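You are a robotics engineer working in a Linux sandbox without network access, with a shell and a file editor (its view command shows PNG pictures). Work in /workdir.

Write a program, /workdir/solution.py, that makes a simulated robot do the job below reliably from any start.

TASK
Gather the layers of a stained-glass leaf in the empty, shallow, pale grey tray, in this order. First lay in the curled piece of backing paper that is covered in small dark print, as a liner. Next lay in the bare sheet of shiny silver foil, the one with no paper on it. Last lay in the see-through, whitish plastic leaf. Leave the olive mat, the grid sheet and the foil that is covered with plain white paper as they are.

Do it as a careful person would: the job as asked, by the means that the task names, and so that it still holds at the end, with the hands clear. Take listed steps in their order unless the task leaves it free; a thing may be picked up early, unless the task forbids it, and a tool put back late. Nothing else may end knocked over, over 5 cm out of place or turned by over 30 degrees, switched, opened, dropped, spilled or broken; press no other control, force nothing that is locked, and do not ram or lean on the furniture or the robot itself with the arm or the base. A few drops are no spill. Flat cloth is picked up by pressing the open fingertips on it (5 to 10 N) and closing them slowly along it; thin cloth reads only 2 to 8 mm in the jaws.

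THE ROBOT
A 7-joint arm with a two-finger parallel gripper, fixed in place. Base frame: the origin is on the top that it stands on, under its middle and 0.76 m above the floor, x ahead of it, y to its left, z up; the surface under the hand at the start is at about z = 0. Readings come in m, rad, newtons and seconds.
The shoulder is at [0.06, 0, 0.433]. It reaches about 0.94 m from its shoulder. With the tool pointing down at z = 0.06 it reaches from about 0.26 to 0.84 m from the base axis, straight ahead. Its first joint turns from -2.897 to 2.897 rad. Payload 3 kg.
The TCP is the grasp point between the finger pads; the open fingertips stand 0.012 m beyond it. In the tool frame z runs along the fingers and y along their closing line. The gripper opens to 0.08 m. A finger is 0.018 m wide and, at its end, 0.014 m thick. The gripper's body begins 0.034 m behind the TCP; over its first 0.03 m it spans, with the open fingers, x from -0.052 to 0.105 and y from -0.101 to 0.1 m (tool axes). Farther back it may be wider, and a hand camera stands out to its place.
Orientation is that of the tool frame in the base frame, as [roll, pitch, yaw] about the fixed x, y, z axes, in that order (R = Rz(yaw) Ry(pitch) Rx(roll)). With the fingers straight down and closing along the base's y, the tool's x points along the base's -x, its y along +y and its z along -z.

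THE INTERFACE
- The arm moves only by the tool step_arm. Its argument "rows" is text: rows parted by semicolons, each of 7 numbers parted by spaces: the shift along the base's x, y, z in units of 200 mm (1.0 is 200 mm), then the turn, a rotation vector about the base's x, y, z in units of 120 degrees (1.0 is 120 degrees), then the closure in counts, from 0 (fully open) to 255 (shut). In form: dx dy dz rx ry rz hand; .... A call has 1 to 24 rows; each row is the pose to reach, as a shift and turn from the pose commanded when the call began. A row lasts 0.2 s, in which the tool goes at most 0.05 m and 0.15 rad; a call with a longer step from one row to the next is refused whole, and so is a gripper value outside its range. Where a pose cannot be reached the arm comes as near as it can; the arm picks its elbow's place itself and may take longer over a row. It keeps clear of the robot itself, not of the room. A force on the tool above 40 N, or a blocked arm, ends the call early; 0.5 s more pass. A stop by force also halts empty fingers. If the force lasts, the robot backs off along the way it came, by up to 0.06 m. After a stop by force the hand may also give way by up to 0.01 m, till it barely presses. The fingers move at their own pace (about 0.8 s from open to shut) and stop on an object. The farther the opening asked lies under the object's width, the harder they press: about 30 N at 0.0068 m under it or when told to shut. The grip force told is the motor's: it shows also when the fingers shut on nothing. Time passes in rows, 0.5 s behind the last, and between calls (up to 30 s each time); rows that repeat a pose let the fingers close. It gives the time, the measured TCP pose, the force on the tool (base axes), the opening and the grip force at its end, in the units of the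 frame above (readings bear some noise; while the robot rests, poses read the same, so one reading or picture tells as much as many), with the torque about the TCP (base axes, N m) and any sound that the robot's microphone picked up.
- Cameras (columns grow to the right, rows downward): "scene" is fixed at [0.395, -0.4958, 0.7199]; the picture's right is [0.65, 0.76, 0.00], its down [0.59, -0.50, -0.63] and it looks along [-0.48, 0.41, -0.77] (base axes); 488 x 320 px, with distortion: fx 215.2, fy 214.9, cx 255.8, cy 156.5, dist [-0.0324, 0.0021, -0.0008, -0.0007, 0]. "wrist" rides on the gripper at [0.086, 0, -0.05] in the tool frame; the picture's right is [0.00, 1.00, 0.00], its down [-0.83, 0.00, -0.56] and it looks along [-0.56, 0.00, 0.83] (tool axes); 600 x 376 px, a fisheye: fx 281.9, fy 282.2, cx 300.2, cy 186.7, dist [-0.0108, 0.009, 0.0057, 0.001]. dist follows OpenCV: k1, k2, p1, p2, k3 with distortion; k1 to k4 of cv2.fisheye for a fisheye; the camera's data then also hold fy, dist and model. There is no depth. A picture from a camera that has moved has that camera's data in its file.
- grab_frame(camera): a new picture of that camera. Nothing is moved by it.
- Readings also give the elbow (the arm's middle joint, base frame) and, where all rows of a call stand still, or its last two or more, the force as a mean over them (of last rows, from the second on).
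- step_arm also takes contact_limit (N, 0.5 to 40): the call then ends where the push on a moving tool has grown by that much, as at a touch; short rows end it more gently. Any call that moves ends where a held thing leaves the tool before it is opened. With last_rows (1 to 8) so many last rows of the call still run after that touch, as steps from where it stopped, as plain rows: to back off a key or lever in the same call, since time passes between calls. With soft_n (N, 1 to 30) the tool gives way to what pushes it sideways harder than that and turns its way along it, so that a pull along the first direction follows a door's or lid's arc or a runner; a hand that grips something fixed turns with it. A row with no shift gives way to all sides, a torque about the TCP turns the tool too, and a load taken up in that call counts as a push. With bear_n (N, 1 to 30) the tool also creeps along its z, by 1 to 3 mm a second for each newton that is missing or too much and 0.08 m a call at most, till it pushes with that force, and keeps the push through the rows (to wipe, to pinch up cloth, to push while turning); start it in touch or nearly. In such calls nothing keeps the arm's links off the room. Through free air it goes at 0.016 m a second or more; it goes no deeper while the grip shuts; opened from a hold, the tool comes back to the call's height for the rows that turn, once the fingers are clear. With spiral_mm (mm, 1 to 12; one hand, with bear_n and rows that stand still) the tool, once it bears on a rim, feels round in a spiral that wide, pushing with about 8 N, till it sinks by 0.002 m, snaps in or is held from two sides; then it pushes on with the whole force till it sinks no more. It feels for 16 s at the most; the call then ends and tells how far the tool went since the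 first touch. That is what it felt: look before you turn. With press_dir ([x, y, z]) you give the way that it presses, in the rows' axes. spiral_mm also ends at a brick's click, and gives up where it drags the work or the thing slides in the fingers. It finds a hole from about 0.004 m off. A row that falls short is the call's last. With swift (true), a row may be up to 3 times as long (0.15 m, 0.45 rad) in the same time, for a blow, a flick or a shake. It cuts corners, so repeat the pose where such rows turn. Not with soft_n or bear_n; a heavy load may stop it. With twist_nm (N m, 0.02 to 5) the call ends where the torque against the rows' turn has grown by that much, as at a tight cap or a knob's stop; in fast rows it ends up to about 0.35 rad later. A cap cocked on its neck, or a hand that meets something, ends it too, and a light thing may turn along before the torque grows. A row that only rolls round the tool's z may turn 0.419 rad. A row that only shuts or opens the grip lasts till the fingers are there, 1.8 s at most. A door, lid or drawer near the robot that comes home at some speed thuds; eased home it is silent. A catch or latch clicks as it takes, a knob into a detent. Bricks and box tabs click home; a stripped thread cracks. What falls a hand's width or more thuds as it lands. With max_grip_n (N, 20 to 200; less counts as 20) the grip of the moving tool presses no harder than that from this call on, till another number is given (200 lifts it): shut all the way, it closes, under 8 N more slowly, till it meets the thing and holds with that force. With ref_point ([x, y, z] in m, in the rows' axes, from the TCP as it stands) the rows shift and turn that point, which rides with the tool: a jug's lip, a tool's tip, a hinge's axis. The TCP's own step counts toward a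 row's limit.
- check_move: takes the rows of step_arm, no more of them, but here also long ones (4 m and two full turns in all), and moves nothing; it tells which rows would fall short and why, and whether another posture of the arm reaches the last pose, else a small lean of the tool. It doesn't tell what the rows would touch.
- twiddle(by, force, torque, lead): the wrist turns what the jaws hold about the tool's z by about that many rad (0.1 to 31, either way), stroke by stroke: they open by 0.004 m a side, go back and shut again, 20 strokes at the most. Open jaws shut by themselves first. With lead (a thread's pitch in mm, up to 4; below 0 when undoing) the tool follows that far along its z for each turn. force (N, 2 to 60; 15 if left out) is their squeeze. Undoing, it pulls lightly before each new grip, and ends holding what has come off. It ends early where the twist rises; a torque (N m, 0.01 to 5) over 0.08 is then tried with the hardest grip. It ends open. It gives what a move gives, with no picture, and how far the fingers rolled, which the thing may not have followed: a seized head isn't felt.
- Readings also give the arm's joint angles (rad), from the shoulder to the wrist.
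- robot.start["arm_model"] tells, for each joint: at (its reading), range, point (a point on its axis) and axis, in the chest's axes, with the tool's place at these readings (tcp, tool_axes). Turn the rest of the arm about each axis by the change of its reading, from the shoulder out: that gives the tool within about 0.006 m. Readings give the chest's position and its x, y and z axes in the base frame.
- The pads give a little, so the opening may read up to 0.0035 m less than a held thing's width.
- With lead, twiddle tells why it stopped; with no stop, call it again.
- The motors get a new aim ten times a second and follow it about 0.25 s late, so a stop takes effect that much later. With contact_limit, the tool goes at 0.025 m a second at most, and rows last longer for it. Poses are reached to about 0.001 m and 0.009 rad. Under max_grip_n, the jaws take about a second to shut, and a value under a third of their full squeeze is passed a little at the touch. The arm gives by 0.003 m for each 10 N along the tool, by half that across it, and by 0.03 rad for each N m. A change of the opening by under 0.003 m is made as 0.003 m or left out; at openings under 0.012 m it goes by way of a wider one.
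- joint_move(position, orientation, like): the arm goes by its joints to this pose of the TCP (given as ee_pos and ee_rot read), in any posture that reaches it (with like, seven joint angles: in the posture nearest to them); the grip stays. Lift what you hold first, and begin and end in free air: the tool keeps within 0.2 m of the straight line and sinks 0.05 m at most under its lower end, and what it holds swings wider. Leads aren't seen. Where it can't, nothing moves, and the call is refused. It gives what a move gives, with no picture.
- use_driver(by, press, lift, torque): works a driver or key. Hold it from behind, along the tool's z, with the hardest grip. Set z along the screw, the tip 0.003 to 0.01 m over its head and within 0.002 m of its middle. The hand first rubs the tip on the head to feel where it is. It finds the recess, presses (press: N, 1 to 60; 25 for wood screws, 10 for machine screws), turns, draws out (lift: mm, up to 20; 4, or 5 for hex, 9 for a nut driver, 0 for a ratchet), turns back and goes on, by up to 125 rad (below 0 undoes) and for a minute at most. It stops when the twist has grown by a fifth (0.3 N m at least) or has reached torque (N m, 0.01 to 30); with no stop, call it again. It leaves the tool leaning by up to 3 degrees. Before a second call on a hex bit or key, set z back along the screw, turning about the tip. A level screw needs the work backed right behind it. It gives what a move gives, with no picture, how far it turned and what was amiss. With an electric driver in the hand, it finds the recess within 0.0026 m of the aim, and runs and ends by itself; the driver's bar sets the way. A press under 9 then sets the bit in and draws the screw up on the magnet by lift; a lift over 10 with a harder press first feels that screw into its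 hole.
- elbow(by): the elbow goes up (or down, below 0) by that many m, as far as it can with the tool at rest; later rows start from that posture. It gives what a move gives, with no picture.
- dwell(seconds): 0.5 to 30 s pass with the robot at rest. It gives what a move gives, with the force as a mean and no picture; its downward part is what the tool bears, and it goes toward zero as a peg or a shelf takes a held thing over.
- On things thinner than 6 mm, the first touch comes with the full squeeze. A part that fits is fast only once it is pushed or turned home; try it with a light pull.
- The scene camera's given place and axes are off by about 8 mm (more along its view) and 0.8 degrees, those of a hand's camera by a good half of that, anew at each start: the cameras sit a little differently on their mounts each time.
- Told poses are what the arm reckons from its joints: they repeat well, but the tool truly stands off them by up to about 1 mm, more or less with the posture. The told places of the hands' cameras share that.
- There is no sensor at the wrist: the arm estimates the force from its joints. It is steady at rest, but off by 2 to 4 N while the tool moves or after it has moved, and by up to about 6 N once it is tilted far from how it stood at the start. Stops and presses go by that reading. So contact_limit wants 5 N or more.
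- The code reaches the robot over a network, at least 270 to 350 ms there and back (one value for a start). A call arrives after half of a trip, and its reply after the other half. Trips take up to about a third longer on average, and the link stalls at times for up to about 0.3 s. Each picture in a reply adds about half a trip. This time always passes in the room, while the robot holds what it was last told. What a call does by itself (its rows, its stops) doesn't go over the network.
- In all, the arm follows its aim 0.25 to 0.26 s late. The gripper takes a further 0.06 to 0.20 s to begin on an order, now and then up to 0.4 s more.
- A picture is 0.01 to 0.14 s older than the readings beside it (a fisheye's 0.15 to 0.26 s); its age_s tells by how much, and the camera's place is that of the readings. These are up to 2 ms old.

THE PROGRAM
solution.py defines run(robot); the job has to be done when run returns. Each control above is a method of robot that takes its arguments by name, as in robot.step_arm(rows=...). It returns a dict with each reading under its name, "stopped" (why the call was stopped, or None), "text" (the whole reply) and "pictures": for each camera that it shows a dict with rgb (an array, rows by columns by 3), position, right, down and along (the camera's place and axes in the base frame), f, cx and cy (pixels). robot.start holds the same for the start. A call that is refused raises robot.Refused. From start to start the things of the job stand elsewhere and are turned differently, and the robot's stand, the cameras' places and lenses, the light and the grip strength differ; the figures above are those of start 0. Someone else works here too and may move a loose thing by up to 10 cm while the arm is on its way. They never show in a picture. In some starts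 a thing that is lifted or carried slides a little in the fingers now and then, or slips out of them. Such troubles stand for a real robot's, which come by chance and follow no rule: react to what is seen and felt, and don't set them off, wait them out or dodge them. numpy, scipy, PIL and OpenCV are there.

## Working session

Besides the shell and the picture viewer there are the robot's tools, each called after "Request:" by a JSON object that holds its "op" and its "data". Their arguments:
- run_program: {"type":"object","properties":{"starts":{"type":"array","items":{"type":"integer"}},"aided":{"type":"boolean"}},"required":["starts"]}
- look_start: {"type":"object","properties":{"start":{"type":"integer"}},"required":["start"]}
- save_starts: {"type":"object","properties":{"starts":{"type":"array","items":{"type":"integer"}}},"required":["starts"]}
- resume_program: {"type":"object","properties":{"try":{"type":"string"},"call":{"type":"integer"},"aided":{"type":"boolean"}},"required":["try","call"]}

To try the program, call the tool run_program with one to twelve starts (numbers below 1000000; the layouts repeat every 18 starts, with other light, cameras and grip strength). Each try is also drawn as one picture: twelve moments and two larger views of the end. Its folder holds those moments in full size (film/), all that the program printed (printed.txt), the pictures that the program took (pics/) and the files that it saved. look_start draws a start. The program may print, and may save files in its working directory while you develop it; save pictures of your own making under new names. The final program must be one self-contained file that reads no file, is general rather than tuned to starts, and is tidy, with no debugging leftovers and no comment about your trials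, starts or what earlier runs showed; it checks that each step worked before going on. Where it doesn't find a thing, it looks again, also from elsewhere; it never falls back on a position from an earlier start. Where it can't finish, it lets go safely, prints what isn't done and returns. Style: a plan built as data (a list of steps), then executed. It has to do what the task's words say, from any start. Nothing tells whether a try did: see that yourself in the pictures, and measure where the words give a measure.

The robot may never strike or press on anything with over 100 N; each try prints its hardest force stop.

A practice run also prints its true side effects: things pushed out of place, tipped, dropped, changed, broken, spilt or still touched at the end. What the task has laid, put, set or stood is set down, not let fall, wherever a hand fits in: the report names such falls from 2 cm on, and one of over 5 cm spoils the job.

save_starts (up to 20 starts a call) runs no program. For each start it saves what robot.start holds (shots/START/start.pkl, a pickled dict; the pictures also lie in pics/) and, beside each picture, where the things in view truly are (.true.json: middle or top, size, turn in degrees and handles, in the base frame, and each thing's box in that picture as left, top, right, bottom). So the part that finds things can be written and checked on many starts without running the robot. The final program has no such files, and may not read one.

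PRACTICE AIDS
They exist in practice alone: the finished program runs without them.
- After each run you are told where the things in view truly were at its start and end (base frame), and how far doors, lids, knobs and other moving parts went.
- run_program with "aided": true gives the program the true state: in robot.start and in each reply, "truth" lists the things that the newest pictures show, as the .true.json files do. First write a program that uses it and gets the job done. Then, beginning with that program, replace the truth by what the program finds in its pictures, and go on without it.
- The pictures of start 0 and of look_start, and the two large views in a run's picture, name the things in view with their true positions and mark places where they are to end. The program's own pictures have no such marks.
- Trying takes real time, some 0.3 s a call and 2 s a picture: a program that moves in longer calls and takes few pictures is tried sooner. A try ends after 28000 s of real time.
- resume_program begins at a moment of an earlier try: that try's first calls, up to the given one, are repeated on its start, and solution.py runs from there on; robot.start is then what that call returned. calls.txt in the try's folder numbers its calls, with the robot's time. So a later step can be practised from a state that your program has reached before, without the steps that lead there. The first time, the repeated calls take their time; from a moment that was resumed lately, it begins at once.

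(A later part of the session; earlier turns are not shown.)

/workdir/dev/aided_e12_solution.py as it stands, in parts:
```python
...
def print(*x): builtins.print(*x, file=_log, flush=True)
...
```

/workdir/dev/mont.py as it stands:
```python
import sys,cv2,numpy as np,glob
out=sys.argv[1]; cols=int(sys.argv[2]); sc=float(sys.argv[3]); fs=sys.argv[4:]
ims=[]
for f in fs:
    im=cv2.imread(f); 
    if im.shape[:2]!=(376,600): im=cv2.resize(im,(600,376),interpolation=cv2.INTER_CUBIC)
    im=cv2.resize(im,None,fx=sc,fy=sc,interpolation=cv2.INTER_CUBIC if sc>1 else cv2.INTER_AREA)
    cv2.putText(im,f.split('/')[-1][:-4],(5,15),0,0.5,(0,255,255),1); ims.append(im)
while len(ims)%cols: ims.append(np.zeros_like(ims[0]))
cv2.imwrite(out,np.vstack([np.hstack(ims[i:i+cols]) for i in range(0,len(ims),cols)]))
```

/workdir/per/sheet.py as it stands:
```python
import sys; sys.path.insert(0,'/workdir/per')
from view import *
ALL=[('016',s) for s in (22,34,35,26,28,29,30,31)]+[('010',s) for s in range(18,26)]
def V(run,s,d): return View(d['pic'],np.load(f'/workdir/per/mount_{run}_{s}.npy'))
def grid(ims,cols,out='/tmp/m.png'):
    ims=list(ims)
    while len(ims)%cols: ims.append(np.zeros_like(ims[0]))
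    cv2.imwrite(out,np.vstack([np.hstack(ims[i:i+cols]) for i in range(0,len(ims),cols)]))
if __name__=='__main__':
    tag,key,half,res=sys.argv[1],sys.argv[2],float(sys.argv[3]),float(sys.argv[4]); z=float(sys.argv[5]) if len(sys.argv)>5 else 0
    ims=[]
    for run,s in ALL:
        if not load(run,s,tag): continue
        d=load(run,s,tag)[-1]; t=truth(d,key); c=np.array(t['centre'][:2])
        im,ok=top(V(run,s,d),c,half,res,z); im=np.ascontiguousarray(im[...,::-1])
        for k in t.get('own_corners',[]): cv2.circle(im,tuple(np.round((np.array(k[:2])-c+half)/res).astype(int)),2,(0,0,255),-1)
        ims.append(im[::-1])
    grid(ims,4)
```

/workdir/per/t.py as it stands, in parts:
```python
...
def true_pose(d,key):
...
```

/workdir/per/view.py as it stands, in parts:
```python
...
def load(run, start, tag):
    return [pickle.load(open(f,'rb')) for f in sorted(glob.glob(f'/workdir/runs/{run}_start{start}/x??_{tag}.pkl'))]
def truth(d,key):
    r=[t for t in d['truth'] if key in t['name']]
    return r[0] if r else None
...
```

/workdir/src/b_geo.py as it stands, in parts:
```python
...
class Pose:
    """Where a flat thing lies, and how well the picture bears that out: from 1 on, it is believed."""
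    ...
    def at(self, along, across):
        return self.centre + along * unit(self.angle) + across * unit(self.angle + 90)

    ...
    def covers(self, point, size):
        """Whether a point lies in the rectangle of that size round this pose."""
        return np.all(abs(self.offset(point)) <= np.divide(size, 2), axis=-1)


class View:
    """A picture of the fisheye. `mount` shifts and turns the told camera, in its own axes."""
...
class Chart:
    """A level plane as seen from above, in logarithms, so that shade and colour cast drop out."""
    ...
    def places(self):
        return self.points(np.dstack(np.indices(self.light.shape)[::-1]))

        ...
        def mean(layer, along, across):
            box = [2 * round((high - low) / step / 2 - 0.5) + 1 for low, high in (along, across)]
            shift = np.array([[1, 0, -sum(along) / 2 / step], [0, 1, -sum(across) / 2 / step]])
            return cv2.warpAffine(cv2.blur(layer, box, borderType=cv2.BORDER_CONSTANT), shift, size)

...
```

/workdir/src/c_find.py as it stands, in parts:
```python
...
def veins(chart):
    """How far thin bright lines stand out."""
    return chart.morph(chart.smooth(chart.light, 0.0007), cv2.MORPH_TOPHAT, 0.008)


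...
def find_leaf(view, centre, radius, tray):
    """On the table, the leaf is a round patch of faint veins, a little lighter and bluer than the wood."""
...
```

```bash
cd /workdir; for s in 0 4 6 7; do echo "######## $s"; head -1 runs/017_start$s/log.txt; awk '/== pick up the plastic/{f=1} f' runs/017_start$s/log.txt | grep -v "find_tray" | cut -c1-215 | sed 's/STOP stopped in/STOP/; s/the force on the tool passed its limit.*is now//' | head -48; done
```

```text
######## 0
variant 1
== pick up the plastic leaf
  #78 t141 p[141.9,400.9,59.1] y90 r+0.3 F[2.8,-1.1,-1.4] w57.6 g0.1   aceta c[135,402,0] top0 o1.0 [[101,393,0],[145,367,0],[164,410,0],[127,436,0]]
  #79 t144 p[141.1,400.8,14.8] y90 r+0.3 F[0.3,1.1,0.3] w57.6 g0.2 contact_limit   aceta c[135,402,0] top0 o1.0 [[101,393,0],[145,367,0],[164,410,0],[127,436,0]]
  #80 t146 p[141.8,400.9,13.2] y90 r+0.8 F[0.9,-0.1,-0.3] w57.6 g0.2  STOP row 2: the force on the tool passed its limit at 40 N (the readings are from after the stop); the c aceta c[135,403,0] top0 o1.0 
!! SETBACK Setback('stopped in row 2:  the measured one')
  #81 t149 p[141.1,401.3,28.0] y91 r+0.7 F[-0.3,-1.0,-1.1] w57.6 g0.0   aceta c[135,403,0] top0 o1.0 [[101,395,0],[145,368,0],[164,411,0],[127,437,0]]
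  #82 t150 p[141.6,400.8,65.4] y90 r-0.2 F[1.2,-0.6,-0.9] w57.6 g0.0   aceta c[135,403,0] top0 o1.0 [[101,395,0],[145,368,0],[164,411,0],[127,437,0]]
  #83 t151 p[141.7,401.0,64.9] y90 r-0.3 F[1.4,-0.5,-0.9] w57.6 g0.0   aceta c[135,403,0] top0 o1.0 [[101,395,0],[145,368,0],[164,411,0],[127,437,0]]
  #84 pic x17_pick_leaf p[142, 401, 65] w57.6
== find the plastic leaf
  #88 pic x18_find_leaf p[136, 391, 171] w79.6
    find_leaf [135, 402] a0 r1.33 | aceta c[135,403,0] top0 o1.0 [[101,395,0],[145,368,0],[164,411,0],[127,437,0]]
  #91 pic x19_find_leaf p[135, 391, 111] w79.6
    find_leaf [135, 402] a0 r1.33 | aceta c[135,403,0] top0 o1.0 [[101,395,0],[145,368,0],[164,411,0],[127,437,0]]
== pick up the plastic leaf
  #92 t159 p[140.9,402.1,59.8] y90 r+0.3 F[1.1,-1.4,-1.9] w57.6 g0.0   aceta c[135,403,0] top0 o1.0 [[101,395,0],[145,368,0],[164,411,0],[127,437,0]]
  #93 t162 p[141.1,401.9,15.6] y90 r+0.3 F[0.7,0.5,-0.6] w57.6 g0.1 contact_limit   aceta c[135,403,0] top0 o1.0 [[101,395,0],[145,368,0],[164,411,0],[127,437,0]]
  #94 t163 p[141.1,401.8,13.2] y90 r+0.4 F[0.4,0.1,3.2] w57.6 g0.0   aceta c[135,403,0] top0 o1.0 [[101,395,0],[144,369,0],[164,411,0],[127,437,0]]
  #95 t164 p[141.2,402.1,13.0] y90 r+0.6 F[0.8,-3.1,17.8] w57.8 g0.4   aceta c[135,404,0] top0 o1.0 [[101,395,0],[145,369,0],[164,411,0],[127,437,0]]
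  #96 t166 p[152.5,402.6,13.5] y90 r+0.4 F[-1.7,-1.3,8.6] w26.0 g3.4   aceta c[152,406,9] top24 o0.7 [[129,395,0],[151,376,22],[165,413,2],[152,438,5]]
  #97 t168 p[153.2,401.9,24.4] y90 r+0.2 F[1.4,-1.2,-1.7] w26.6 g0.4   aceta c[150,402,18] top35 o0.8 [[130,386,2],[156,372,33],[166,412,13],[144,433,8]]
  #98 t169 p[152.7,401.4,65.4] y90 r-0.1 F[0.7,0.8,-1.0] w26.5 g0.1   aceta c[149,400,57] top76 o0.66 [[132,381,40],[155,372,74],[165,411,54],[144,429,41]]
  #99 t170 p[152.8,401.5,65.0] y90 r-0.2 F[0.6,0.7,-1.0] w26.5 g0.8   aceta c[149,400,57] top76 o0.69 [[132,381,40],[155,372,74],[165,411,54],[144,429,41]]
  #100 pic x20_pick_leaf p[153, 402, 65] w26.5
!! SETBACK Setback('it did not come along')
  #101 t172 p[152.8,401.5,65.1] y90 r-0.2 F[0.7,0.8,-1.0] w26.5 g0.5   aceta c[149,400,57] top76 o0.68 [[132,381,40],[155,372,74],[165,411,54],[144,429,41]]
  #102 t173 p[152.7,401.5,65.0] y90 r-0.2 F[0.6,0.7,-0.9] w26.5 g0.2   aceta c[149,400,57] top76 o0.68 [[132,381,40],[155,372,74],[165,411,54],[144,429,41]]
  #103 pic x21_pick_leaf p[153, 402, 65] w26.5
== find the plastic leaf
  #107 pic x22_find_leaf p[136, 392, 170] w79.9
    find_leaf [115, 382] a0 r1.33 | aceta c[115,383,3] top7 o1.0 [[90,360,0],[140,357,2],[136,403,1],[92,409,4]]
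  #110 pic x23_find_leaf p[116, 372, 110] w79.9
    find_leaf [116, 383] a0 r1.33 | aceta c[115,383,3] top7 o1.0 [[90,360,0],[140,357,2],[136,403,1],[92,409,4]]
== pick up the plastic leaf
  #111 t182 p[122.0,383.0,60.4] y90 r+0.3 F[2.4,0.9,-0.1] w57.9 g0.1   aceta c[115,383,3] top7 o1.0 [[90,360,0],[140,357,2],[136,403,1],[92,409,4]]
  #112 t184 p[121.8,383.0,15.7] y90 r+0.3 F[-0.8,-0.3,-0.6] w57.9 g0.1 contact_limit   aceta c[115,383,3] top7 o1.0 [[90,360,0],[140,357,2],[136,403,1],[92,409,4]]
  #113 t186 p[121.8,383.0,13.2] y90 r+0.3 F[0.4,1.0,0.2] w57.9 g0.0   aceta c[115,383,2] top5 o1.0 [[90,360,0],[140,357,2],[136,403,0],[92,409,0]]
  #114 t187 p[121.8,383.1,13.0] y90 r+0.7 F[0.8,-0.8,7.4] w57.9 g0.0   aceta c[115,383,2] top4 o1.0 [[90,360,0],[140,357,2],[136,404,0],[92,409,0]]
  #115 t189 p[133.6,383.6,13.8] y90 r+0.5 F[-2.0,0.5,7.3] w26.3 g2.1   aceta c[132,384,11] top25 o0.67 [[117,361,0],[145,358,12],[147,404,14],[120,410,0]]
  #116 t191 p[134.1,383.2,24.5] y90 r+0.3 F[1.7,1.2,-1.2] w28.3 g0.0   aceta c[131,383,23] top35 o0.64 [[118,360,9],[146,357,23],[146,404,24],[118,409,11]]
  #117 t192 p[133.7,383.0,64.9] y90 r-0.5 F[0.7,0.3,-1.9] w28.3 g1.0   aceta c[131,383,63] top76 o0.66 [[118,359,50],[145,357,63],[146,404,65],[118,409,51]]
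  #118 t193 p[133.8,383.3,65.3] y90 r-0.5 F[0.6,0.4,-1.9] w28.3 g0.2   aceta c[131,383,64] top76 o0.64 [[118,360,50],[146,358,64],[146,404,66],[118,409,51]]
  #119 pic x24_pick_leaf p[134, 383, 65] w28.3
== carry the plastic leaf to the tray
  #120 t195 p[203.6,516.6,66.0] y90 r-0.4 F[0.0,-0.9,-0.3] w28.3 g0.3   aceta c[201,517,64] top77 o0.66 [[188,493,51],[216,491,64],[216,537,66],[188,542,52]]
  #121 t196 p[203.4,516.2,65.9] y90 r-0.5 F[-0.2,-0.2,-0.8] w28.3 g0.3   aceta c[200,516,64] top77 o0.65 [[188,493,51],[215,491,64],[216,537,66],[188,542,52]]
  #122 pic x25_carry_leaf p[203, 516, 66] w28.3
  #126 pic x26_carry_leaf p[210, 506, 170] w28.3
######## 4
variant 1
== pick up the plastic leaf
  #90 t167 p[88.9,403.2,59.7] y105 r+0.4 F[-1.1,1.9,0.0] w58.0 g0.1   aceta c[85,402,0] top0 o1.0 [[51,393,0],[95,367,0],[114,410,0],[77,436,0]]
  #91 t170 p[89.2,402.7,15.2] y105 r+0.4 F[-2.7,1.0,0.5] w58.0 g0.1 contact_limit   aceta c[85,402,0] top0 o1.0 [[51,393,0],[95,367,0],[114,410,0],[77,436,0]]
  #92 t171 p[89.0,403.1,13.1] y105 r+0.5 F[-2.7,0.2,4.9] w58.2 g0.3   aceta c[85,402,0] top0 o1.0 [[51,394,0],[95,368,0],[114,410,0],[77,436,0]]
  #93 t172 p[89.1,403.1,12.9] y105 r+0.7 F[-3.6,-1.3,11.5] w58.2 g0.6   aceta c[85,402,0] top0 o1.0 [[51,394,0],[95,368,0],[114,410,0],[77,436,0]]
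  #94 t174 p[100.7,406.4,13.4] y105 r+0.6 F[-5.0,0.9,10.0] w28.6 g3.1   aceta c[102,407,11] top21 o0.76 [[77,401,0],[113,374,16],[113,410,1],[94,439,18]]
  #95 t176 p[100.9,405.4,20.1] y105 r+0.3 F[-0.9,1.1,-0.4] w27.7 g1.0  STOP row 4: the held thing left the tool; the commanded pose is now the measured one aceta c[101,406,18] top28 o0.75 [[80,401,0],[111
!! SETBACK Setback('stopped in row 4: the held thing left the tool; the commanded pose is now the measured one')
  #96 t177 p[101.1,405.8,32.9] y105 r+0.4 F[-2.0,-0.2,-0.4] w27.7 g0.5   aceta c[99,406,28] top39 o0.78 [[80,402,6],[108,372,32],[113,410,21],[90,438,35]]
  #97 t178 p[101.0,405.4,64.9] y105 r-0.0 F[-1.0,-0.5,1.0] w27.7 g0.7   aceta c[99,405,60] top70 o0.78 [[80,401,38],[108,371,64],[113,409,53],[90,437,67]]
  #98 t179 p[101.0,405.4,65.1] y105 r-0.0 F[-0.8,-0.1,1.3] w27.7 g0.9   aceta c[99,405,60] top71 o0.78 [[80,401,38],[108,371,64],[113,409,53],[90,437,67]]
  #99 pic x19_pick_leaf p[101, 405, 65] w27.7
== carry the plastic leaf to the tray
  #100 t182 p[181.4,560.0,65.0] y105 r-0.0 F[-0.8,-0.6,0.2] w27.7 g0.7   aceta c[179,560,60] top70 o0.8 [[161,556,38],[188,526,64],[194,564,53],[170,592,67]]
  #101 t183 p[181.3,559.8,65.3] y105 r-0.1 F[-1.1,-0.6,0.5] w27.7 g0.9   aceta c[179,560,60] top71 o0.8 [[161,556,38],[188,526,65],[194,564,53],[170,592,67]]
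  #102 pic x20_carry_leaf p[181, 560, 65] w27.7
== lay the plastic leaf in
  #103 t185 p[181.3,559.8,65.2] y105 r-0.1 F[-1.1,-0.6,0.6] w27.7 g0.6   aceta c[179,560,60] top71 o0.81 [[161,556,38],[188,526,65],[194,564,53],[170,592,67]]
  #104 t187 p[181.0,560.3,32.7] y105 r-0.1 F[-1.7,0.5,0.7] w27.7 g0.7 contact_limit   aceta c[179,560,27] top38 o0.81 [[160,556,5],[188,526,32],[194,564,21],[170,592,34]]
  #105 t190 p[204.8,566.8,32.7] y105 r+0.0 F[-3.0,-0.7,0.0] w77.8 g0.0   aceta c[170,557,18] top26 o1.0 [[139,545,12],[183,524,25],[198,568,22],[160,590,12]]
  #106 t191 p[204.6,566.8,32.7] y105 r+0.0 F[-3.0,-0.8,0.0] w77.8 g0.1   aceta c[170,557,18] top26 o1.0 [[139,545,12],[183,524,25],[198,568,22],[160,590,12]]
  #107 t193 p[204.8,566.8,46.4] y105 r+0.0 F[-1.5,0.8,-0.8] w77.8 g0.0   aceta c[170,557,18] top26 o1.0 [[139,545,12],[183,524,25],[198,568,22],[160,590,12]]
  #108 t194 p[205.1,565.7,69.5] y105 r+0.1 F[-0.5,0.4,0.0] w77.8 g0.2   aceta c[170,557,18] top26 o1.0 [[139,545,12],[183,524,25],[198,568,22],[160,590,12]]
== see that the plastic leaf lies in the tray
  #112 pic x21_see_leaf p[194, 553, 169] w77.8
    find_leaf_in_tray [172, 574] a0 r2.05 | aceta c[170,557,18] top26 o1.0 [[139,545,12],[183,524,25],[198,568,22],[160,590,12]]
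END tray[195, 565] 175.0 print c[193,550,6] top20 o0.77 [[244,533,4],[227,618,4],[134,599,4],[152,534,4]] flat  c[184,564,12] top31 o0.9 [[143,505,12],[245,534,31],[240,620,9],[116,594,23]] aceta c[170,557,18] top26
######## 6
variant 2
== pick up the plastic leaf
  #78 t156 p[139.6,395.0,59.6] y45 r+0.6 F[-2.4,0.6,0.3] w58.1 g0.0   aceta c[135,402,0] top0 o1.0 [[101,393,0],[145,367,0],[164,410,0],[127,436,0]]
  #79 t159 p[139.5,395.2,15.0] y45 r+0.6 F[-0.4,1.2,-0.2] w58.1 g0.1 contact_limit   aceta c[135,402,0] top0 o1.0 [[101,393,0],[145,367,0],[164,410,0],[127,436,0]]
  #80 t160 p[139.4,395.6,12.6] y45 r+0.7 F[-0.9,-1.8,4.1] w58.1 g0.4   aceta c[135,402,0] top0 o1.0 [[101,394,0],[144,368,0],[164,410,0],[127,436,0]]
  #81 t162 p[139.4,395.6,12.6] y45 r+0.7 F[-1.8,-2.0,8.5] w58.1 g0.0   aceta c[135,402,0] top0 o1.0 [[101,394,0],[144,368,0],[164,410,0],[127,436,0]]
  #82 t164 p[148.3,388.8,12.5] y45 r+1.0 F[-3.3,0.7,7.8] w27.4 g1.9   aceta c[149,392,10] top27 o0.74 [[121,377,5],[146,369,8],[179,399,16],[146,419,0]]
  #83 t165 p[148.3,387.0,24.2] y45 r+0.6 F[-0.9,0.0,-0.9] w26.6 g0.5   aceta c[148,393,21] top41 o0.68 [[120,378,20],[146,368,22],[176,403,24],[145,415,1]]
  #84 t167 p[147.4,386.8,65.0] y45 r+0.2 F[-2.2,0.7,-0.2] w26.6 g0.8   aceta c[147,393,62] top82 o0.62 [[118,378,61],[145,368,64],[175,404,64],[146,412,39]]
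  #85 t168 p[147.4,387.0,64.8] y45 r+0.2 F[-1.9,0.6,0.1] w26.6 g0.7   aceta c[147,393,62] top82 o0.61 [[119,378,61],[145,368,64],[175,404,64],[146,412,39]]
  #86 pic x17_pick_leaf p[147, 387, 65] w26.6
== carry the plastic leaf to the tray
  #87 t170 p[220.6,528.5,65.3] y45 r-0.0 F[-3.3,-0.7,-1.2] w26.6 g0.2   aceta c[220,534,62] top83 o0.65 [[192,520,61],[218,509,64],[248,545,64],[219,554,39]]
  #88 t171 p[220.7,529.4,65.1] y45 r+0.2 F[-2.7,-0.7,-2.2] w26.6 g0.2   aceta c[220,535,62] top82 o0.65 [[192,521,61],[218,510,64],[248,546,64],[219,555,39]]
  #89 pic x18_carry_leaf p[221, 529, 65] w26.6
!! SETBACK Setback('it is no longer in the hand')
  #90 t173 p[220.6,529.4,65.0] y45 r+0.2 F[-2.7,-0.5,-2.2] w26.6 g0.3   aceta c[220,535,62] top82 o0.65 [[192,521,61],[218,510,64],[248,546,64],[219,555,39]]
  #91 t174 p[220.6,529.4,65.0] y45 r+0.2 F[-2.6,-0.6,-2.1] w26.6 g0.2   aceta c[220,535,62] top82 o0.64 [[192,521,61],[218,510,64],[248,546,64],[219,555,39]]
  #92 pic x19_carry_leaf p[221, 529, 65] w26.6
  #96 pic x20_carry_leaf p[233, 505, 170] w79.5
    find_leaf_in_tray [186, 548] a0 r3.87 | aceta c[182,548,7] top11 o1.0 [[148,543,7],[187,513,6],[212,552,9],[178,582,6]]
== see that the plastic leaf lies in the tray
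  #99 pic x21_see_leaf p[232, 508, 170] w79.5
    find_leaf_in_tray [188, 540] a0 r3.98 | aceta c[182,548,7] top11 o1.0 [[148,543,7],[187,513,6],[212,552,9],[178,582,6]]
END tray[231, 522] 8.0 print c[231,499,7] top20 o0.78 [[283,485,4],[262,568,4],[171,546,4],[191,480,4]] flat  c[225,536,7] top14 o1.0 [[166,479,9],[297,494,10],[286,593,4],[152,577,4]] aceta c[182,548,7] top11 o1.0 
######## 7
variant 0
== pick up the plastic leaf
  #78 t146 p[139.8,402.4,59.6] y105 r+0.3 F[-0.3,1.3,0.7] w58.0 g0.1   aceta c[135,402,0] top0 o1.0 [[101,393,0],[145,367,0],[164,410,0],[127,436,0]]
  #79 t148 p[139.2,402.5,15.1] y105 r+0.3 F[-0.8,0.5,0.8] w58.0 g0.1 contact_limit   aceta c[135,402,0] top0 o1.0 [[101,393,0],[145,367,0],[164,410,0],[127,436,0]]
  #80 t150 p[139.3,402.6,13.3] y105 r+0.4 F[-0.1,-3.3,16.1] w58.1 g0.2   aceta c[135,402,0] top0 o1.0 [[101,394,0],[145,368,0],[164,410,0],[127,436,0]]
  #81 t151 p[140.1,403.5,13.0] y105 r+0.8 F[1.7,0.0,4.3] w57.8 g0.2  STOP row 1: the force on the tool passed its limit at 40 N (the readings are from after the stop); the c aceta c[134,402,0] top0 o1.0 [
!! SETBACK Setback('stopped in row 1:  the measured one')
  #82 t153 p[140.1,403.6,25.8] y105 r+0.3 F[-0.2,0.6,0.0] w58.0 g0.0   aceta c[134,402,0] top0 o1.0 [[101,393,0],[144,367,0],[163,410,0],[125,436,0]]
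  #83 t154 p[139.0,403.6,65.4] y105 r+0.3 F[0.4,0.3,-1.4] w58.0 g0.0   aceta c[134,402,0] top0 o1.0 [[101,393,0],[144,367,0],[163,410,0],[125,436,0]]
  #84 t155 p[139.3,403.7,65.1] y105 r+0.3 F[1.1,0.4,-1.6] w58.0 g0.0   aceta c[134,402,0] top0 o1.0 [[101,393,0],[144,367,0],[163,410,0],[125,436,0]]
  #85 pic x17_pick_leaf p[139, 404, 65] w58.0
== find the plastic leaf
  #89 pic x18_find_leaf p[134, 391, 170] w80.0
    find_leaf [134, 400] a0 r1.33 | aceta c[134,402,0] top0 o1.0 [[101,393,0],[144,367,0],[163,410,0],[125,436,0]]
  #92 pic x19_find_leaf p[134, 390, 110] w80.0
    find_leaf [134, 400] a0 r1.33 | aceta c[134,402,0] top0 o1.0 [[101,393,0],[144,367,0],[163,410,0],[125,436,0]]
== pick up the plastic leaf
  #93 t165 p[138.8,401.9,59.8] y105 r+0.5 F[0.6,0.8,0.0] w57.8 g0.0   aceta c[134,402,0] top0 o1.0 [[101,393,0],[144,367,0],[163,410,0],[125,436,0]]
  #94 t168 p[138.5,401.5,14.8] y105 r+0.6 F[-0.3,-0.6,1.0] w57.8 g0.0 contact_limit   aceta c[134,402,0] top0 o1.0 [[101,393,0],[144,367,0],[163,410,0],[125,436,0]]
  #95 t169 p[138.6,402.6,12.7] y105 r+0.7 F[-0.9,-7.3,28.2] w57.8 g0.0   aceta c[134,402,0] top0 o1.0 [[101,393,0],[144,367,0],[163,410,0],[125,436,0]]
  #96 t170 p[138.7,402.8,12.9] y105 r+0.7 F[1.1,0.9,4.5] w58.0 g0.0  STOP row 2: the force on the tool passed its limit at 40 N (the readings are from after the stop); the c aceta c[134,402,0] top0 o1.0 [
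!! SETBACK Setback('stopped in row 2:  the measured one')
  #97 t172 p[138.6,402.2,25.7] y105 r+0.6 F[-0.9,1.2,0.5] w57.8 g0.1   aceta c[134,402,0] top0 o1.0 [[100,393,0],[144,367,0],[163,410,0],[125,435,0]]
  #98 t173 p[138.2,402.0,65.4] y105 r-0.1 F[0.5,1.5,0.1] w57.8 g0.0   aceta c[134,402,0] top0 o1.0 [[100,393,0],[144,367,0],[163,410,0],[125,435,0]]
  #99 t174 p[138.4,402.1,65.1] y105 r-0.1 F[0.3,1.3,0.1] w57.8 g0.0   aceta c[134,402,0] top0 o1.0 [[100,393,0],[144,367,0],[163,410,0],[125,435,0]]
  #100 pic x20_pick_leaf p[138, 402, 65] w57.8
== find the plastic leaf
  #104 pic x21_find_leaf p[134, 390, 170] w79.8
    find_leaf [133, 400] a0 r1.33 | aceta c[134,402,0] top0 o1.0 [[100,393,0],[144,367,0],[163,410,0],[125,435,0]]
  #107 pic x22_find_leaf p[134, 390, 110] w79.8
    find_leaf [133, 400] a0 r1.33 | aceta c[134,402,0] top0 o1.0 [[100,393,0],[144,367,0],[163,410,0],[125,435,0]]
== pick up the plastic leaf
  #108 t184 p[138.6,400.2,59.3] y90 r+0.6 F[-1.5,0.0,0.4] w57.8 g0.0   aceta c[134,402,0] top0 o1.0 [[100,393,0],[144,367,0],[163,410,0],[125,435,0]]
  #109 t186 p[138.6,400.6,14.9] y90 r+0.5 F[-0.5,0.9,0.3] w57.8 g0.1 contact_limit   aceta c[134,402,0] top0 o1.0 [[100,393,0],[144,367,0],[163,410,0],[125,435,0]]
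  #110 t188 p[138.6,400.8,12.8] y90 r+0.8 F[-1.1,-1.0,8.1] w58.0 g0.1   aceta c[134,403,0] top0 o1.0 [[100,393,0],[144,368,0],[163,411,0],[125,436,0]]
  #111 t190 p[138.6,400.8,12.8] y90 r+0.8 F[-1.3,-3.4,16.2] w57.8 g0.0   aceta c[134,403,0] top0 o1.0 [[100,393,0],[144,368,0],[163,412,0],[125,436,0]]
  #112 t192 p[149.2,402.2,13.2] y90 r+1.1 F[-3.5,1.1,11.1] w28.3 g2.5   aceta c[150,405,10] top21 o0.74 [[125,395,0],[152,373,18],[163,413,3],[148,438,5]]
  #113 t193 p[150.7,401.8,13.3] y90 r+1.1 F[0.4,0.7,8.0] w27.4 g1.0  STOP row 1: the force on the tool passed its limit at 40 N (the readings are from after the stop); the c aceta c[151,404,12] top23 o0.7
!! SETBACK Setback('stopped in row 1:  the measured one')
  #114 t195 p[151.3,401.9,28.1] y90 r+0.3 F[-1.8,0.6,-0.1] w27.2 g1.0   aceta c[149,404,25] top36 o0.71 [[134,393,4],[155,370,30],[164,413,20],[144,437,24]]
  #115 t196 p[150.7,401.3,64.3] y90 r+0.3 F[-1.7,0.9,-0.1] w27.2 g0.2   aceta c[149,403,61] top72 o0.71 [[134,392,40],[154,370,66],[164,413,56],[143,436,60]]
  #116 t197 p[150.7,401.2,64.4] y90 r+0.3 F[-1.3,1.0,0.3] w27.2 g0.6   aceta c[149,403,61] top73 o0.72 [[133,392,40],[154,370,66],[164,413,56],[143,436,61]]
  #117 pic x23_pick_leaf p[151, 401, 64] w27.2
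== carry the plastic leaf to the tray
  #118 t199 p[195.2,554.7,64.9] y90 r-0.1 F[-2.0,0.4,1.4] w27.2 g0.2   aceta c[194,556,62] top73 o0.67 [[178,546,41],[199,523,67],[208,566,56],[188,589,61]]
  #119 t200 p[195.2,554.5,65.0] y90 r-0.1 F[-1.7,1.0,1.2] w27.2 g0.3   aceta c[193,556,62] top73 o0.67 [[178,546,41],[199,523,67],[208,566,57],[188,589,61]]
  #120 pic x24_carry_leaf p[195, 554, 65] w27.2
== lay the plastic leaf in
  #121 t203 p[195.2,554.5,65.0] y90 r-0.1 F[-1.8,1.0,0.9] w27.2 g0.6   aceta c[193,556,62] top73 o0.67 [[178,546,41],[199,523,67],[208,566,57],[188,589,61]]
```

```bash
cd /workdir; python dev/mont.py /tmp/m.png 3 0.9 runs/017_start0/x20*.png runs/017_start0/x2[45]*.png runs/017_start6/x1[78]*.png runs/017_start4/x20*.png  runs/017_start1/x*_pick_leaf.png runs/017_start1/x*_carry_leaf.png runs/017_start7/x17*.png; grep -h -A1 "pic x.._pick_leaf" runs/017_start*/log.txt | head -0; for s in 1 2 3 5 8; do grep -B3 "pic x.._pick_leaf" runs/017_start$s/log.txt | cut -c1-170|head -3; done
```

```text
  #83 t173 p[152.7,355.4,23.7] y105 r+0.4 F[0.1,0.4,0.7] w27.7 g0.5   aceta c[152,356,21] top32 o0.73 [[134,351,0],[162,322,26],[164,360,12],[144,388,28]]
  #84 t175 p[152.8,355.5,65.3] y105 r+0.1 F[1.2,0.6,-0.4] w27.7 g0.6   aceta c[152,356,63] top74 o0.72 [[134,352,42],[162,322,68],[164,360,54],[144,388,70]]
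  #85 t176 p[152.8,355.5,64.9] y105 r+0.1 F[1.2,0.4,-0.3] w27.7 g0.0   aceta c[152,356,63] top74 o0.72 [[135,352,42],[162,322,67],[164,360,54],[144,388,70]]
  #83 t160 p[152.4,403.6,24.5] y105 r+0.7 F[1.3,0.3,-1.1] w26.4 g0.6   aceta c[151,406,21] top32 o0.73 [[132,402,0],[161,372,24],[164,410,13],[143,438,28]]
  #84 t162 p[151.6,403.8,64.9] y105 r+0.3 F[0.8,-0.1,-0.5] w26.4 g0.9   aceta c[150,406,61] top72 o0.72 [[136,404,38],[160,372,65],[163,410,54],[141,438,68]]
  #85 t163 p[151.6,403.9,64.7] y105 r+0.1 F[1.1,-0.1,-0.4] w26.4 g0.2   aceta c[150,406,61] top72 o0.71 [[136,404,38],[160,372,65],[163,410,53],[141,438,68]]
  #83 t155 p[152.1,405.9,25.0] y105 r+0.4 F[1.6,1.9,1.8] w26.2 g0.0   aceta c[149,408,21] top39 o0.77 [[130,398,0],[157,376,34],[164,408,15],[141,441,17]]
  #84 t156 p[152.2,406.1,65.6] y105 r-0.1 F[0.9,1.3,0.6] w26.2 g1.0   aceta c[149,408,61] top80 o0.74 [[133,399,39],[157,377,75],[164,408,56],[141,441,57]]
  #85 t157 p[152.2,406.1,65.6] y105 r-0.1 F[1.3,1.3,0.7] w26.2 g0.6   aceta c[149,408,61] top80 o0.74 [[133,399,39],[157,377,75],[164,408,56],[141,441,57]]
  #83 t154 p[151.4,406.4,24.5] y105 r+0.7 F[-0.1,0.8,-0.9] w26.5 g1.0   aceta c[151,406,22] top33 o0.73 [[133,402,0],[160,372,26],[163,410,14],[142,438,29]]
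  #84 t155 p[151.4,406.3,65.6] y105 r+0.3 F[0.5,0.9,-0.3] w26.5 g0.8   aceta c[150,406,62] top73 o0.73 [[133,403,40],[159,372,66],[163,410,55],[141,438,70]]
  #85 t156 p[151.7,406.4,65.4] y105 r+0.2 F[0.6,0.8,-0.4] w26.5 g0.4   aceta c[150,406,62] top73 o0.71 [[133,403,40],[159,372,66],[163,410,55],[141,438,69]]
  #83 t154 p[153.4,407.2,29.4] y105 r+1.0 F[-0.2,0.0,-0.3] w26.0 g0.4   aceta c[151,410,25] top40 o0.71 [[135,403,3],[160,378,36],[164,411,19],[142,443,25]]
  #84 t155 p[153.5,406.6,70.2] y105 r+0.3 F[0.1,0.2,-1.7] w26.2 g0.4   aceta c[151,409,66] top81 o0.69 [[135,402,43],[160,377,77],[165,411,59],[142,442,66]]
  #85 t156 p[153.6,406.8,70.0] y105 r+0.3 F[0.1,0.3,-1.7] w26.2 g0.8   aceta c[151,409,66] top81 o0.69 [[135,402,43],[160,377,77],[165,411,59],[142,442,66]]
```

View /tmp/m.png

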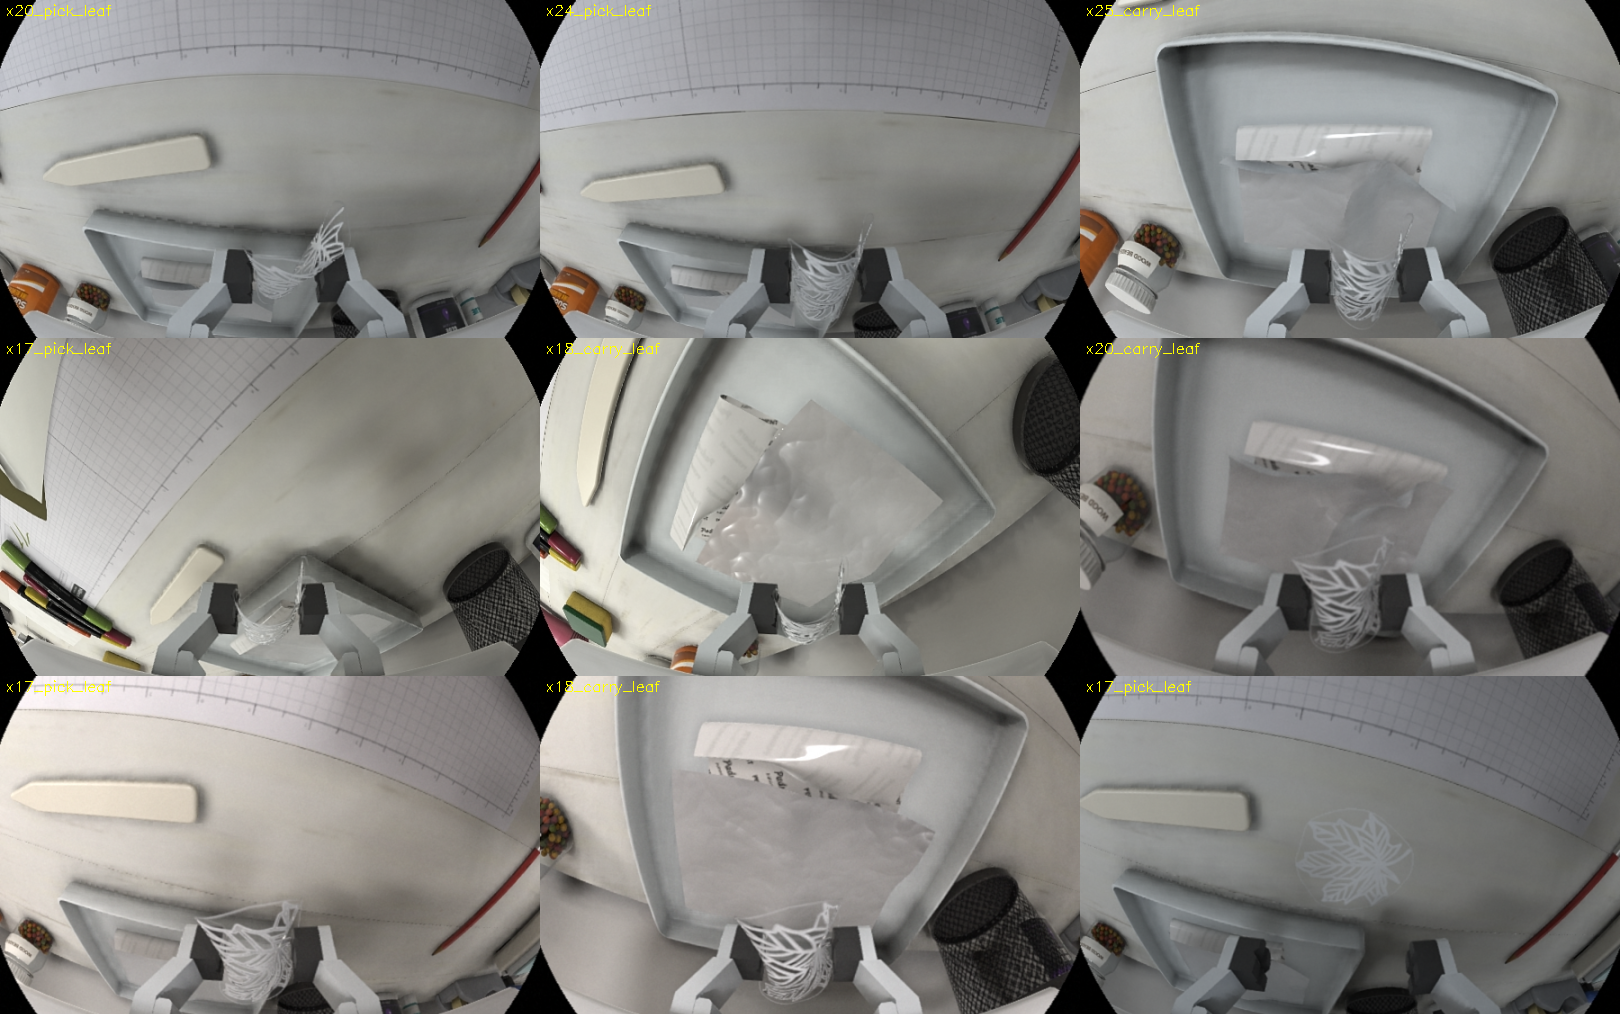

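```bash
cd /workdir; cat > per/h5.py <<'E'
exec(open('/workdir/per/t.py').read())
def hand(d):
    R=Rotation.from_euler('xyz',d['ee_rot']); f=-R.apply([1,0,0]); return Pose(np.array(d['ee_pos'][:2]),np.degrees(np.arctan2(f[1],f[0]))), d['ee_pos'][2]
for f in sorted(glob.glob('/workdir/runs/017_start*/x*_pick_leaf.pkl')+glob.glob('/workdir/runs/017_start*/x*_carry_leaf.pkl')):
    d=pickle.load(open(f,'rb')); v=View(d['pic'],d['mount']); h,z=hand(d)
    if z>0.1: continue
    c=Chart(v,h.centre,0.05,z,0.0005,whole=True); L=veins(c)
    m=[L[Pose(h.at(a,0),h.angle).covers(c.places(),(0.012,0.014))].mean() for a in np.arange(-0.012,0.037,0.006)]
    T=true_pose(d,'marker tray'); p=find_leaf(v,h.at(0,0.012),0.03,T)
    print(f[18:-4],f"z{truth(d,'acetate')['centre'][2]}",*[f'{x:.2f}' for x in m],f'table {p.rating:.2f}')
E
python per/h5.py; for s in 1 2 3 5 7; do grep -h "find_paper" runs/017_start$s/log.txt | tail -1 | cut -c1-120;  grep -h "find_foil_in" runs/017_start$s/log.txt | cut -c1-170; tail -1 runs/017_start$s/log.txt | sed 's/\[\[[^ ]*//g'; done
```

```text
start0/x17_pick_leaf z0.0 0.00 0.00 0.00 0.01 0.01 0.01 0.01 0.01 0.01 table 1.33
start0/x20_pick_leaf z0.057 0.04 0.05 0.04 0.03 0.02 0.02 0.01 0.01 0.01 table 0.00
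start0/x21_pick_leaf z0.057 0.04 0.05 0.04 0.03 0.02 0.02 0.01 0.01 0.01 table 0.00
start0/x24_pick_leaf z0.064 0.20 0.11 0.09 0.08 0.07 0.06 0.06 0.06 0.08 table 0.00
start0/x25_carry_leaf z0.064 0.15 0.17 0.20 0.22 0.19 0.18 0.17 0.16 0.14 table 0.00
start0/x27_carry_leaf z0.064 0.18 0.17 0.18 0.20 0.20 0.18 0.15 0.13 0.11 table 0.00
start1/x17_pick_leaf z0.063 0.12 0.07 0.05 0.05 0.06 0.05 0.05 0.04 0.05 table 0.03
start1/x18_carry_leaf z0.063 0.23 0.21 0.19 0.22 0.27 0.24 0.15 0.10 0.09 table 0.00
start2/x17_pick_leaf z0.061 0.30 0.29 0.24 0.24 0.17 0.12 0.11 0.12 0.15 table 0.02
start2/x18_carry_leaf z0.062 0.22 0.25 0.29 0.34 0.28 0.19 0.15 0.12 0.11 table 0.00
start3/x17_pick_leaf z0.061 0.05 0.08 0.09 0.07 0.05 0.04 0.02 0.02 0.03 table 0.00
start3/x18_carry_leaf z0.061 0.07 0.20 0.20 0.13 0.12 0.08 0.02 0.01 0.01 table 0.00
start4/x19_pick_leaf z0.06 0.14 0.18 0.19 0.15 0.12 0.09 0.07 0.09 0.07 table 0.05
start4/x20_carry_leaf z0.06 0.19 0.21 0.26 0.26 0.26 0.19 0.12 0.11 0.07 table 0.00
start5/x17_pick_leaf z0.062 0.18 0.17 0.14 0.16 0.13 0.08 0.09 0.12 0.16 table 0.14
start5/x18_carry_leaf z0.061 0.16 0.25 0.29 0.30 0.27 0.22 0.17 0.12 0.09 table 0.00
start6/x17_pick_leaf z0.062 0.04 0.06 0.05 0.03 0.02 0.02 0.02 0.01 0.01 table 0.08
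start6/x18_carry_leaf z0.062 0.01 0.01 0.01 0.05 0.09 0.09 0.07 0.04 0.01 table 0.00
start6/x19_carry_leaf z0.062 0.01 0.01 0.01 0.05 0.09 0.09 0.08 0.04 0.01 table 0.00
start7/x17_pick_leaf z0.0 0.01 0.02 0.03 0.03 0.03 0.03 0.05 0.07 0.10 table 1.33
start7/x20_pick_leaf z0.0 0.01 0.02 0.03 0.03 0.03 0.04 0.05 0.07 0.10 table 1.33
start7/x23_pick_leaf z0.061 0.11 0.10 0.08 0.06 0.05 0.06 0.05 0.04 0.04 table 0.00
start7/x24_carry_leaf z0.062 0.15 0.21 0.21 0.18 0.18 0.14 0.09 0.05 0.04 table 0.00
start8/x17_pick_leaf z0.066 0.09 0.12 0.10 0.09 0.08 0.05 0.03 0.05 0.08 table 0.03
start8/x18_carry_leaf z0.066 0.16 0.20 0.15 0.14 0.15 0.11 0.05 0.01 0.01 table 0.00
start8/x20_carry_leaf z0.066 0.15 0.21 0.16 0.15 0.15 0.09 0.04 0.01 0.00 table 0.00
    find_paper [200, 517] a97 r1.39 | print c[203,491,7] top21 o0.78 [[253,468,5],[240,557,4],[147,544,4],[161,476,4]]
    find_foil_in_tray [201, 530] a184 r0.90 | flat  c[201,528,7] top18 o1.0 [[139,476,18],[270,482,5],[265,581,6],[130,573,6]]
END tray[200, 505] 94.0 print c[201,490,7] top21 o0.77  flat  c[200,528,7] top15 o1.0  aceta c[191,521,11] top15 o1.0 
    find_paper [217, 572] a103 r1.40 | print c[224,547,7] top21 o0.78 [[277,530,5],[253,617,4],[162,593,4],[184,528,4]]
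    find_foil_in_tray [214, 587] a190 r0.85 | flat  c[216,586,7] top15 o1.0 [[161,528,15],[289,548,5],[272,646,6],[143,623,6]]
END tray[224, 564] -170.0 print c[220,547,7] top20 o0.78  flat  c[213,585,7] top14 o1.0  aceta c[199,577,10] top13 o1.0 
    find_paper [206, 545] a97 r1.39 | print c[209,520,7] top22 o0.78 [[259,496,5],[246,586,4],[153,572,4],[168,504,5]]
    find_foil_in_tray [207, 549] a180 r0.86 | flat  c[207,546,8] top20 o1.0 [[146,494,20],[275,499,6],[272,599,6],[137,590,6]]
END tray[208, 535] -177.0 print c[198,514,7] top21 o0.77  flat  c[205,551,7] top14 o1.0  aceta c[192,532,11] top15 o1.0 
    find_paper [225, 542] a79 r1.46 | print c[220,515,7] top21 o0.77 [[262,479,5],[275,568,4],[182,582,4],[176,513,4]]
    find_foil_in_tray [228, 555] a170 r0.82 | flat  c[228,551,11] top20 o1.0 [[155,515,15],[285,492,18],[299,590,20],[172,610,15]]
END tray[219, 528] 170.0 print c[218,513,7] top21 o0.77  flat  c[221,551,9] top21 o1.0  aceta c[206,543,8] top10 o1.0 
    find_paper [201, 549] a95 r1.41 | print c[204,523,7] top21 o0.78 [[253,495,5],[246,587,4],[152,579,4],[162,511,4]]
    find_foil_in_tray [203, 563] a181 r0.93 | flat  c[203,562,7] top16 o1.0 [[139,513,16],[271,513,7],[269,613,4],[135,610,6]]
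END tray[205, 537] 1.0 print c[207,524,7] top21 o0.77  flat  c[200,562,8] top15 o1.0  aceta c[185,555,9] top10 o1.0 
```

```bash
cd /workdir; awk '/== pick up the plastic/{exit} 1' runs/017_start5/log.txt | sed 's/ \[\[.*//' | cut -c1-150
```

```text
variant 0
== look over the table
  #4 pic x01_look_tray p[200, 420, 270] w80.1
  #7 pic x02_look_tray p[360, 219, 270] w80.1
  #10 pic x03_look_tray p[420, 100, 270] w80.1
  #13 pic x04_look_tray p[450, 150, 270] w80.1
== find the tray
    find_tray [219, 527] a170 r2.47 | tray[219, 528] 170.0
    find_tray [221, 528] a170 r1.23 | tray[219, 528] 170.0
    find_tray [221, 529] a171 r0.97 | tray[219, 528] 170.0
    find_tray [224, 521] a81 r0.93 | tray[219, 528] 170.0
== find the printed backing paper
    find_paper [-77, 350] a227 r0.00 | print c[298,165,4] top11 o0.77
    find_paper [320, 167] a0 r1.94 | print c[298,165,4] top11 o0.77
    find_paper [320, 166] a0 r1.71 | print c[298,165,4] top11 o0.77
    find_paper [411, 262] a3 r0.00 | print c[298,165,4] top11 o0.77
  #16 pic x05_find_paper p[320, 156, 180] w80.1
    find_paper [320, 167] a0 r2.07 | print c[298,165,4] top11 o0.77
  #19 pic x06_find_paper p[320, 157, 130] w80.1
    find_paper [320, 166] a0 r2.06 | print c[298,165,4] top11 o0.77
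== bring the printed backing paper within reach
  check every row is in reach
== pick up the printed backing paper
  #21 t39 p[273.8,136.9,59.9] y90 r-0.1 F[0.6,0.8,0.4] w55.1 g0.0   print c[298,165,4] top11 o0.77
  #22 t42 p[273.5,136.6,19.2] y90 r-0.1 F[0.1,1.3,-0.4] w55.1 g0.0 contact_limit   print c[298,165,4] top11 o0.77
  #23 t47 p[273.4,136.4,18.7] y90 r-0.0 F[0.2,1.2,-0.3] w5.8 g0.4   print c[312,165,6] top24 o0.79
  #24 t48 p[273.5,136.7,34.1] y90 r-0.1 F[-0.2,1.9,-0.9] w5.8 g0.7   print c[312,165,18] top40 o0.77
  #27 pic x07_pick_paper p[294, 136, 104] w5.8
    find_paper [427, 220] a79 r0.00 | print c[332,165,87] top110 o0.76
== carry the printed backing paper to the tray
  #30 pic x08_carry_paper p[243, 477, 105] w5.8
    find_paper [335, 208] a269 r0.00 | print c[222,520,87] top111 o0.77
    find_tray [219, 528] a170 r1.34 | tray[219, 528] 170.0
== lay the printed backing paper in
  #32 t63 p[243.5,477.1,20.7] y170 r+0.3 F[0.4,0.9,0.0] w5.8 g0.1 contact_limit   print c[222,521,9] top26 o0.78
  #33 t66 p[243.4,477.2,20.7] y170 r+0.2 F[0.4,1.0,-0.1] w42.8 g0.0   print c[220,515,7] top21 o0.77
  #34 t67 p[243.4,477.2,20.8] y170 r+0.2 F[0.4,1.1,-0.1] w42.8 g0.2   print c[220,515,7] top21 o0.77
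  #35 t68 p[243.3,477.1,34.1] y170 r+0.2 F[0.4,1.3,-1.2] w42.8 g0.1   print c[220,515,7] top21 o0.77
  #36 t70 p[242.8,477.1,69.7] y170 r-0.3 F[0.9,1.8,-1.5] w42.8 g0.0   print c[220,515,7] top21 o0.77
== see that the printed backing paper lies in the tray
  #40 pic x09_see_paper p[219, 516, 170] w79.7
    find_tray [220, 528] a170 r2.28 | tray[219, 528] 170.0
    find_paper [225, 542] a79 r1.46 | print c[220,515,7] top21 o0.77
== find the bare foil
    find_foil [349, 495] a89 r0.45 | flat  c[580,100,0] top0 o1.0
    find_foil [304, 188] a91 r0.55 | flat  c[580,100,0] top0 o1.0
    find_foil [579, 101] a4 r1.22 | flat  c[580,100,0] top0 o1.0
    find_foil [580, 101] a4 r2.41 | flat  c[580,100,0] top0 o1.0
  #43 pic x10_find_foil p[579, 91, 169] w79.7
    find_foil [579, 101] a4 r2.09 | flat  c[580,100,0] top0 o1.0
  #46 pic x11_find_foil p[578, 90, 169] w79.7
    find_foil [579, 101] a4 r2.15 | flat  c[580,100,0] top0 o1.0
== pick up the bare foil
  #47 t91 p[578.8,100.5,60.1] y94 r-0.1 F[1.8,1.2,0.4] w65.8 g0.1   flat  c[580,100,0] top0 o1.0
  #48 t94 p[578.7,101.3,15.0] y94 r-0.1 F[0.5,1.5,0.0] w65.8 g0.0 contact_limit   flat  c[580,100,0] top0 o1.0
  #49 t95 p[579.0,101.2,13.2] y94 r-0.0 F[0.4,1.7,2.1] w65.8 g0.1   flat  c[580,100,0] top0 o1.0
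  #50 t96 p[579.4,100.9,13.2] y94 r-0.0 F[-1.0,3.0,6.9] w65.8 g0.1   flat  c[580,100,0] top0 o1.0
  #51 t100 p[579.6,100.8,13.3] y94 r-0.1 F[0.9,0.9,7.1] w1.7 g37.9   flat  c[581,100,5] top23 o0.74
  #52 t102 p[578.1,100.5,26.1] y94 r-0.0 F[0.8,1.0,-0.9] w1.7 g38.3   flat  c[580,99,11] top36 o0.73
  #55 pic x12_pick_foil p[578, 100, 99] w1.7
== carry the bare foil to the tray
  #58 pic x13_carry_foil p[226, 553, 100] w1.7
    find_tray [220, 527] a170 r1.41 | tray[219, 528] 170.0
== lay the bare foil in
  #60 t116 p[226.7,553.1,19.3] y80 r-0.2 F[0.5,0.4,1.1] w1.7 g38.3 contact_limit   flat  c[228,552,10] top30 o0.73
  #61 t117 p[226.8,553.0,17.7] y80 r-0.2 F[0.6,0.6,1.0] w1.7 g37.8   flat  c[228,552,10] top28 o0.73
  #62 t123 p[226.8,553.0,17.7] y80 r-0.2 F[0.7,0.6,1.0] w12.2 g0.1   flat  c[227,552,9] top27 o0.8
  #63 t126 p[227.0,553.6,17.4] y80 r-0.1 F[0.0,0.6,6.5] w12.2 g0.0 bear_n   flat  c[228,553,9] top27 o0.78
  #64 t128 p[227.5,554.1,17.4] y80 r-0.1 F[1.2,-0.7,9.0] w29.9 g0.0 bear_n   flat  c[228,553,9] top23 o0.95
  #65 t130 p[227.7,554.3,17.2] y80 r-0.1 F[1.1,0.1,8.9] w49.5 g0.0 bear_n   flat  c[228,553,7] top14 o1.0
  #66 t131 p[226.4,553.2,25.9] y80 r-0.1 F[0.6,0.3,0.7] w50.0 g0.2   flat  c[228,551,11] top20 o1.0
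  #67 t132 p[226.3,553.3,70.4] y80 r-0.1 F[0.4,1.3,-0.2] w50.0 g0.0   flat  c[228,551,11] top20 o1.0
== see that the bare foil lies in the tray
  #71 pic x14_see_foil p[220, 517, 170] w80.1
    find_tray [220, 528] a170 r2.34 | tray[219, 528] 170.0
    find_foil_in_tray [228, 555] a170 r0.82 | flat  c[228,551,11] top20 o1.0
== find the plastic leaf
    find_leaf [135, 401] a0 r1.33 | aceta c[135,402,0] top0 o1.0
    find_leaf [134, 403] a0 r1.04 | aceta c[135,402,0] top0 o1.0
    find_leaf [380, 95] a0 r0.13 | aceta c[135,402,0] top0 o1.0
    find_leaf [469, -28] a0 r0.20 | aceta c[135,402,0] top0 o1.0
  #74 pic x15_find_leaf p[135, 391, 170] w80.1
    find_leaf [135, 402] a0 r1.33 | aceta c[135,402,0] top0 o1.0
  #77 pic x16_find_leaf p[135, 391, 111] w80.1
    find_leaf [135, 402] a0 r1.33 | aceta c[135,402,0] top0 o1.0
```

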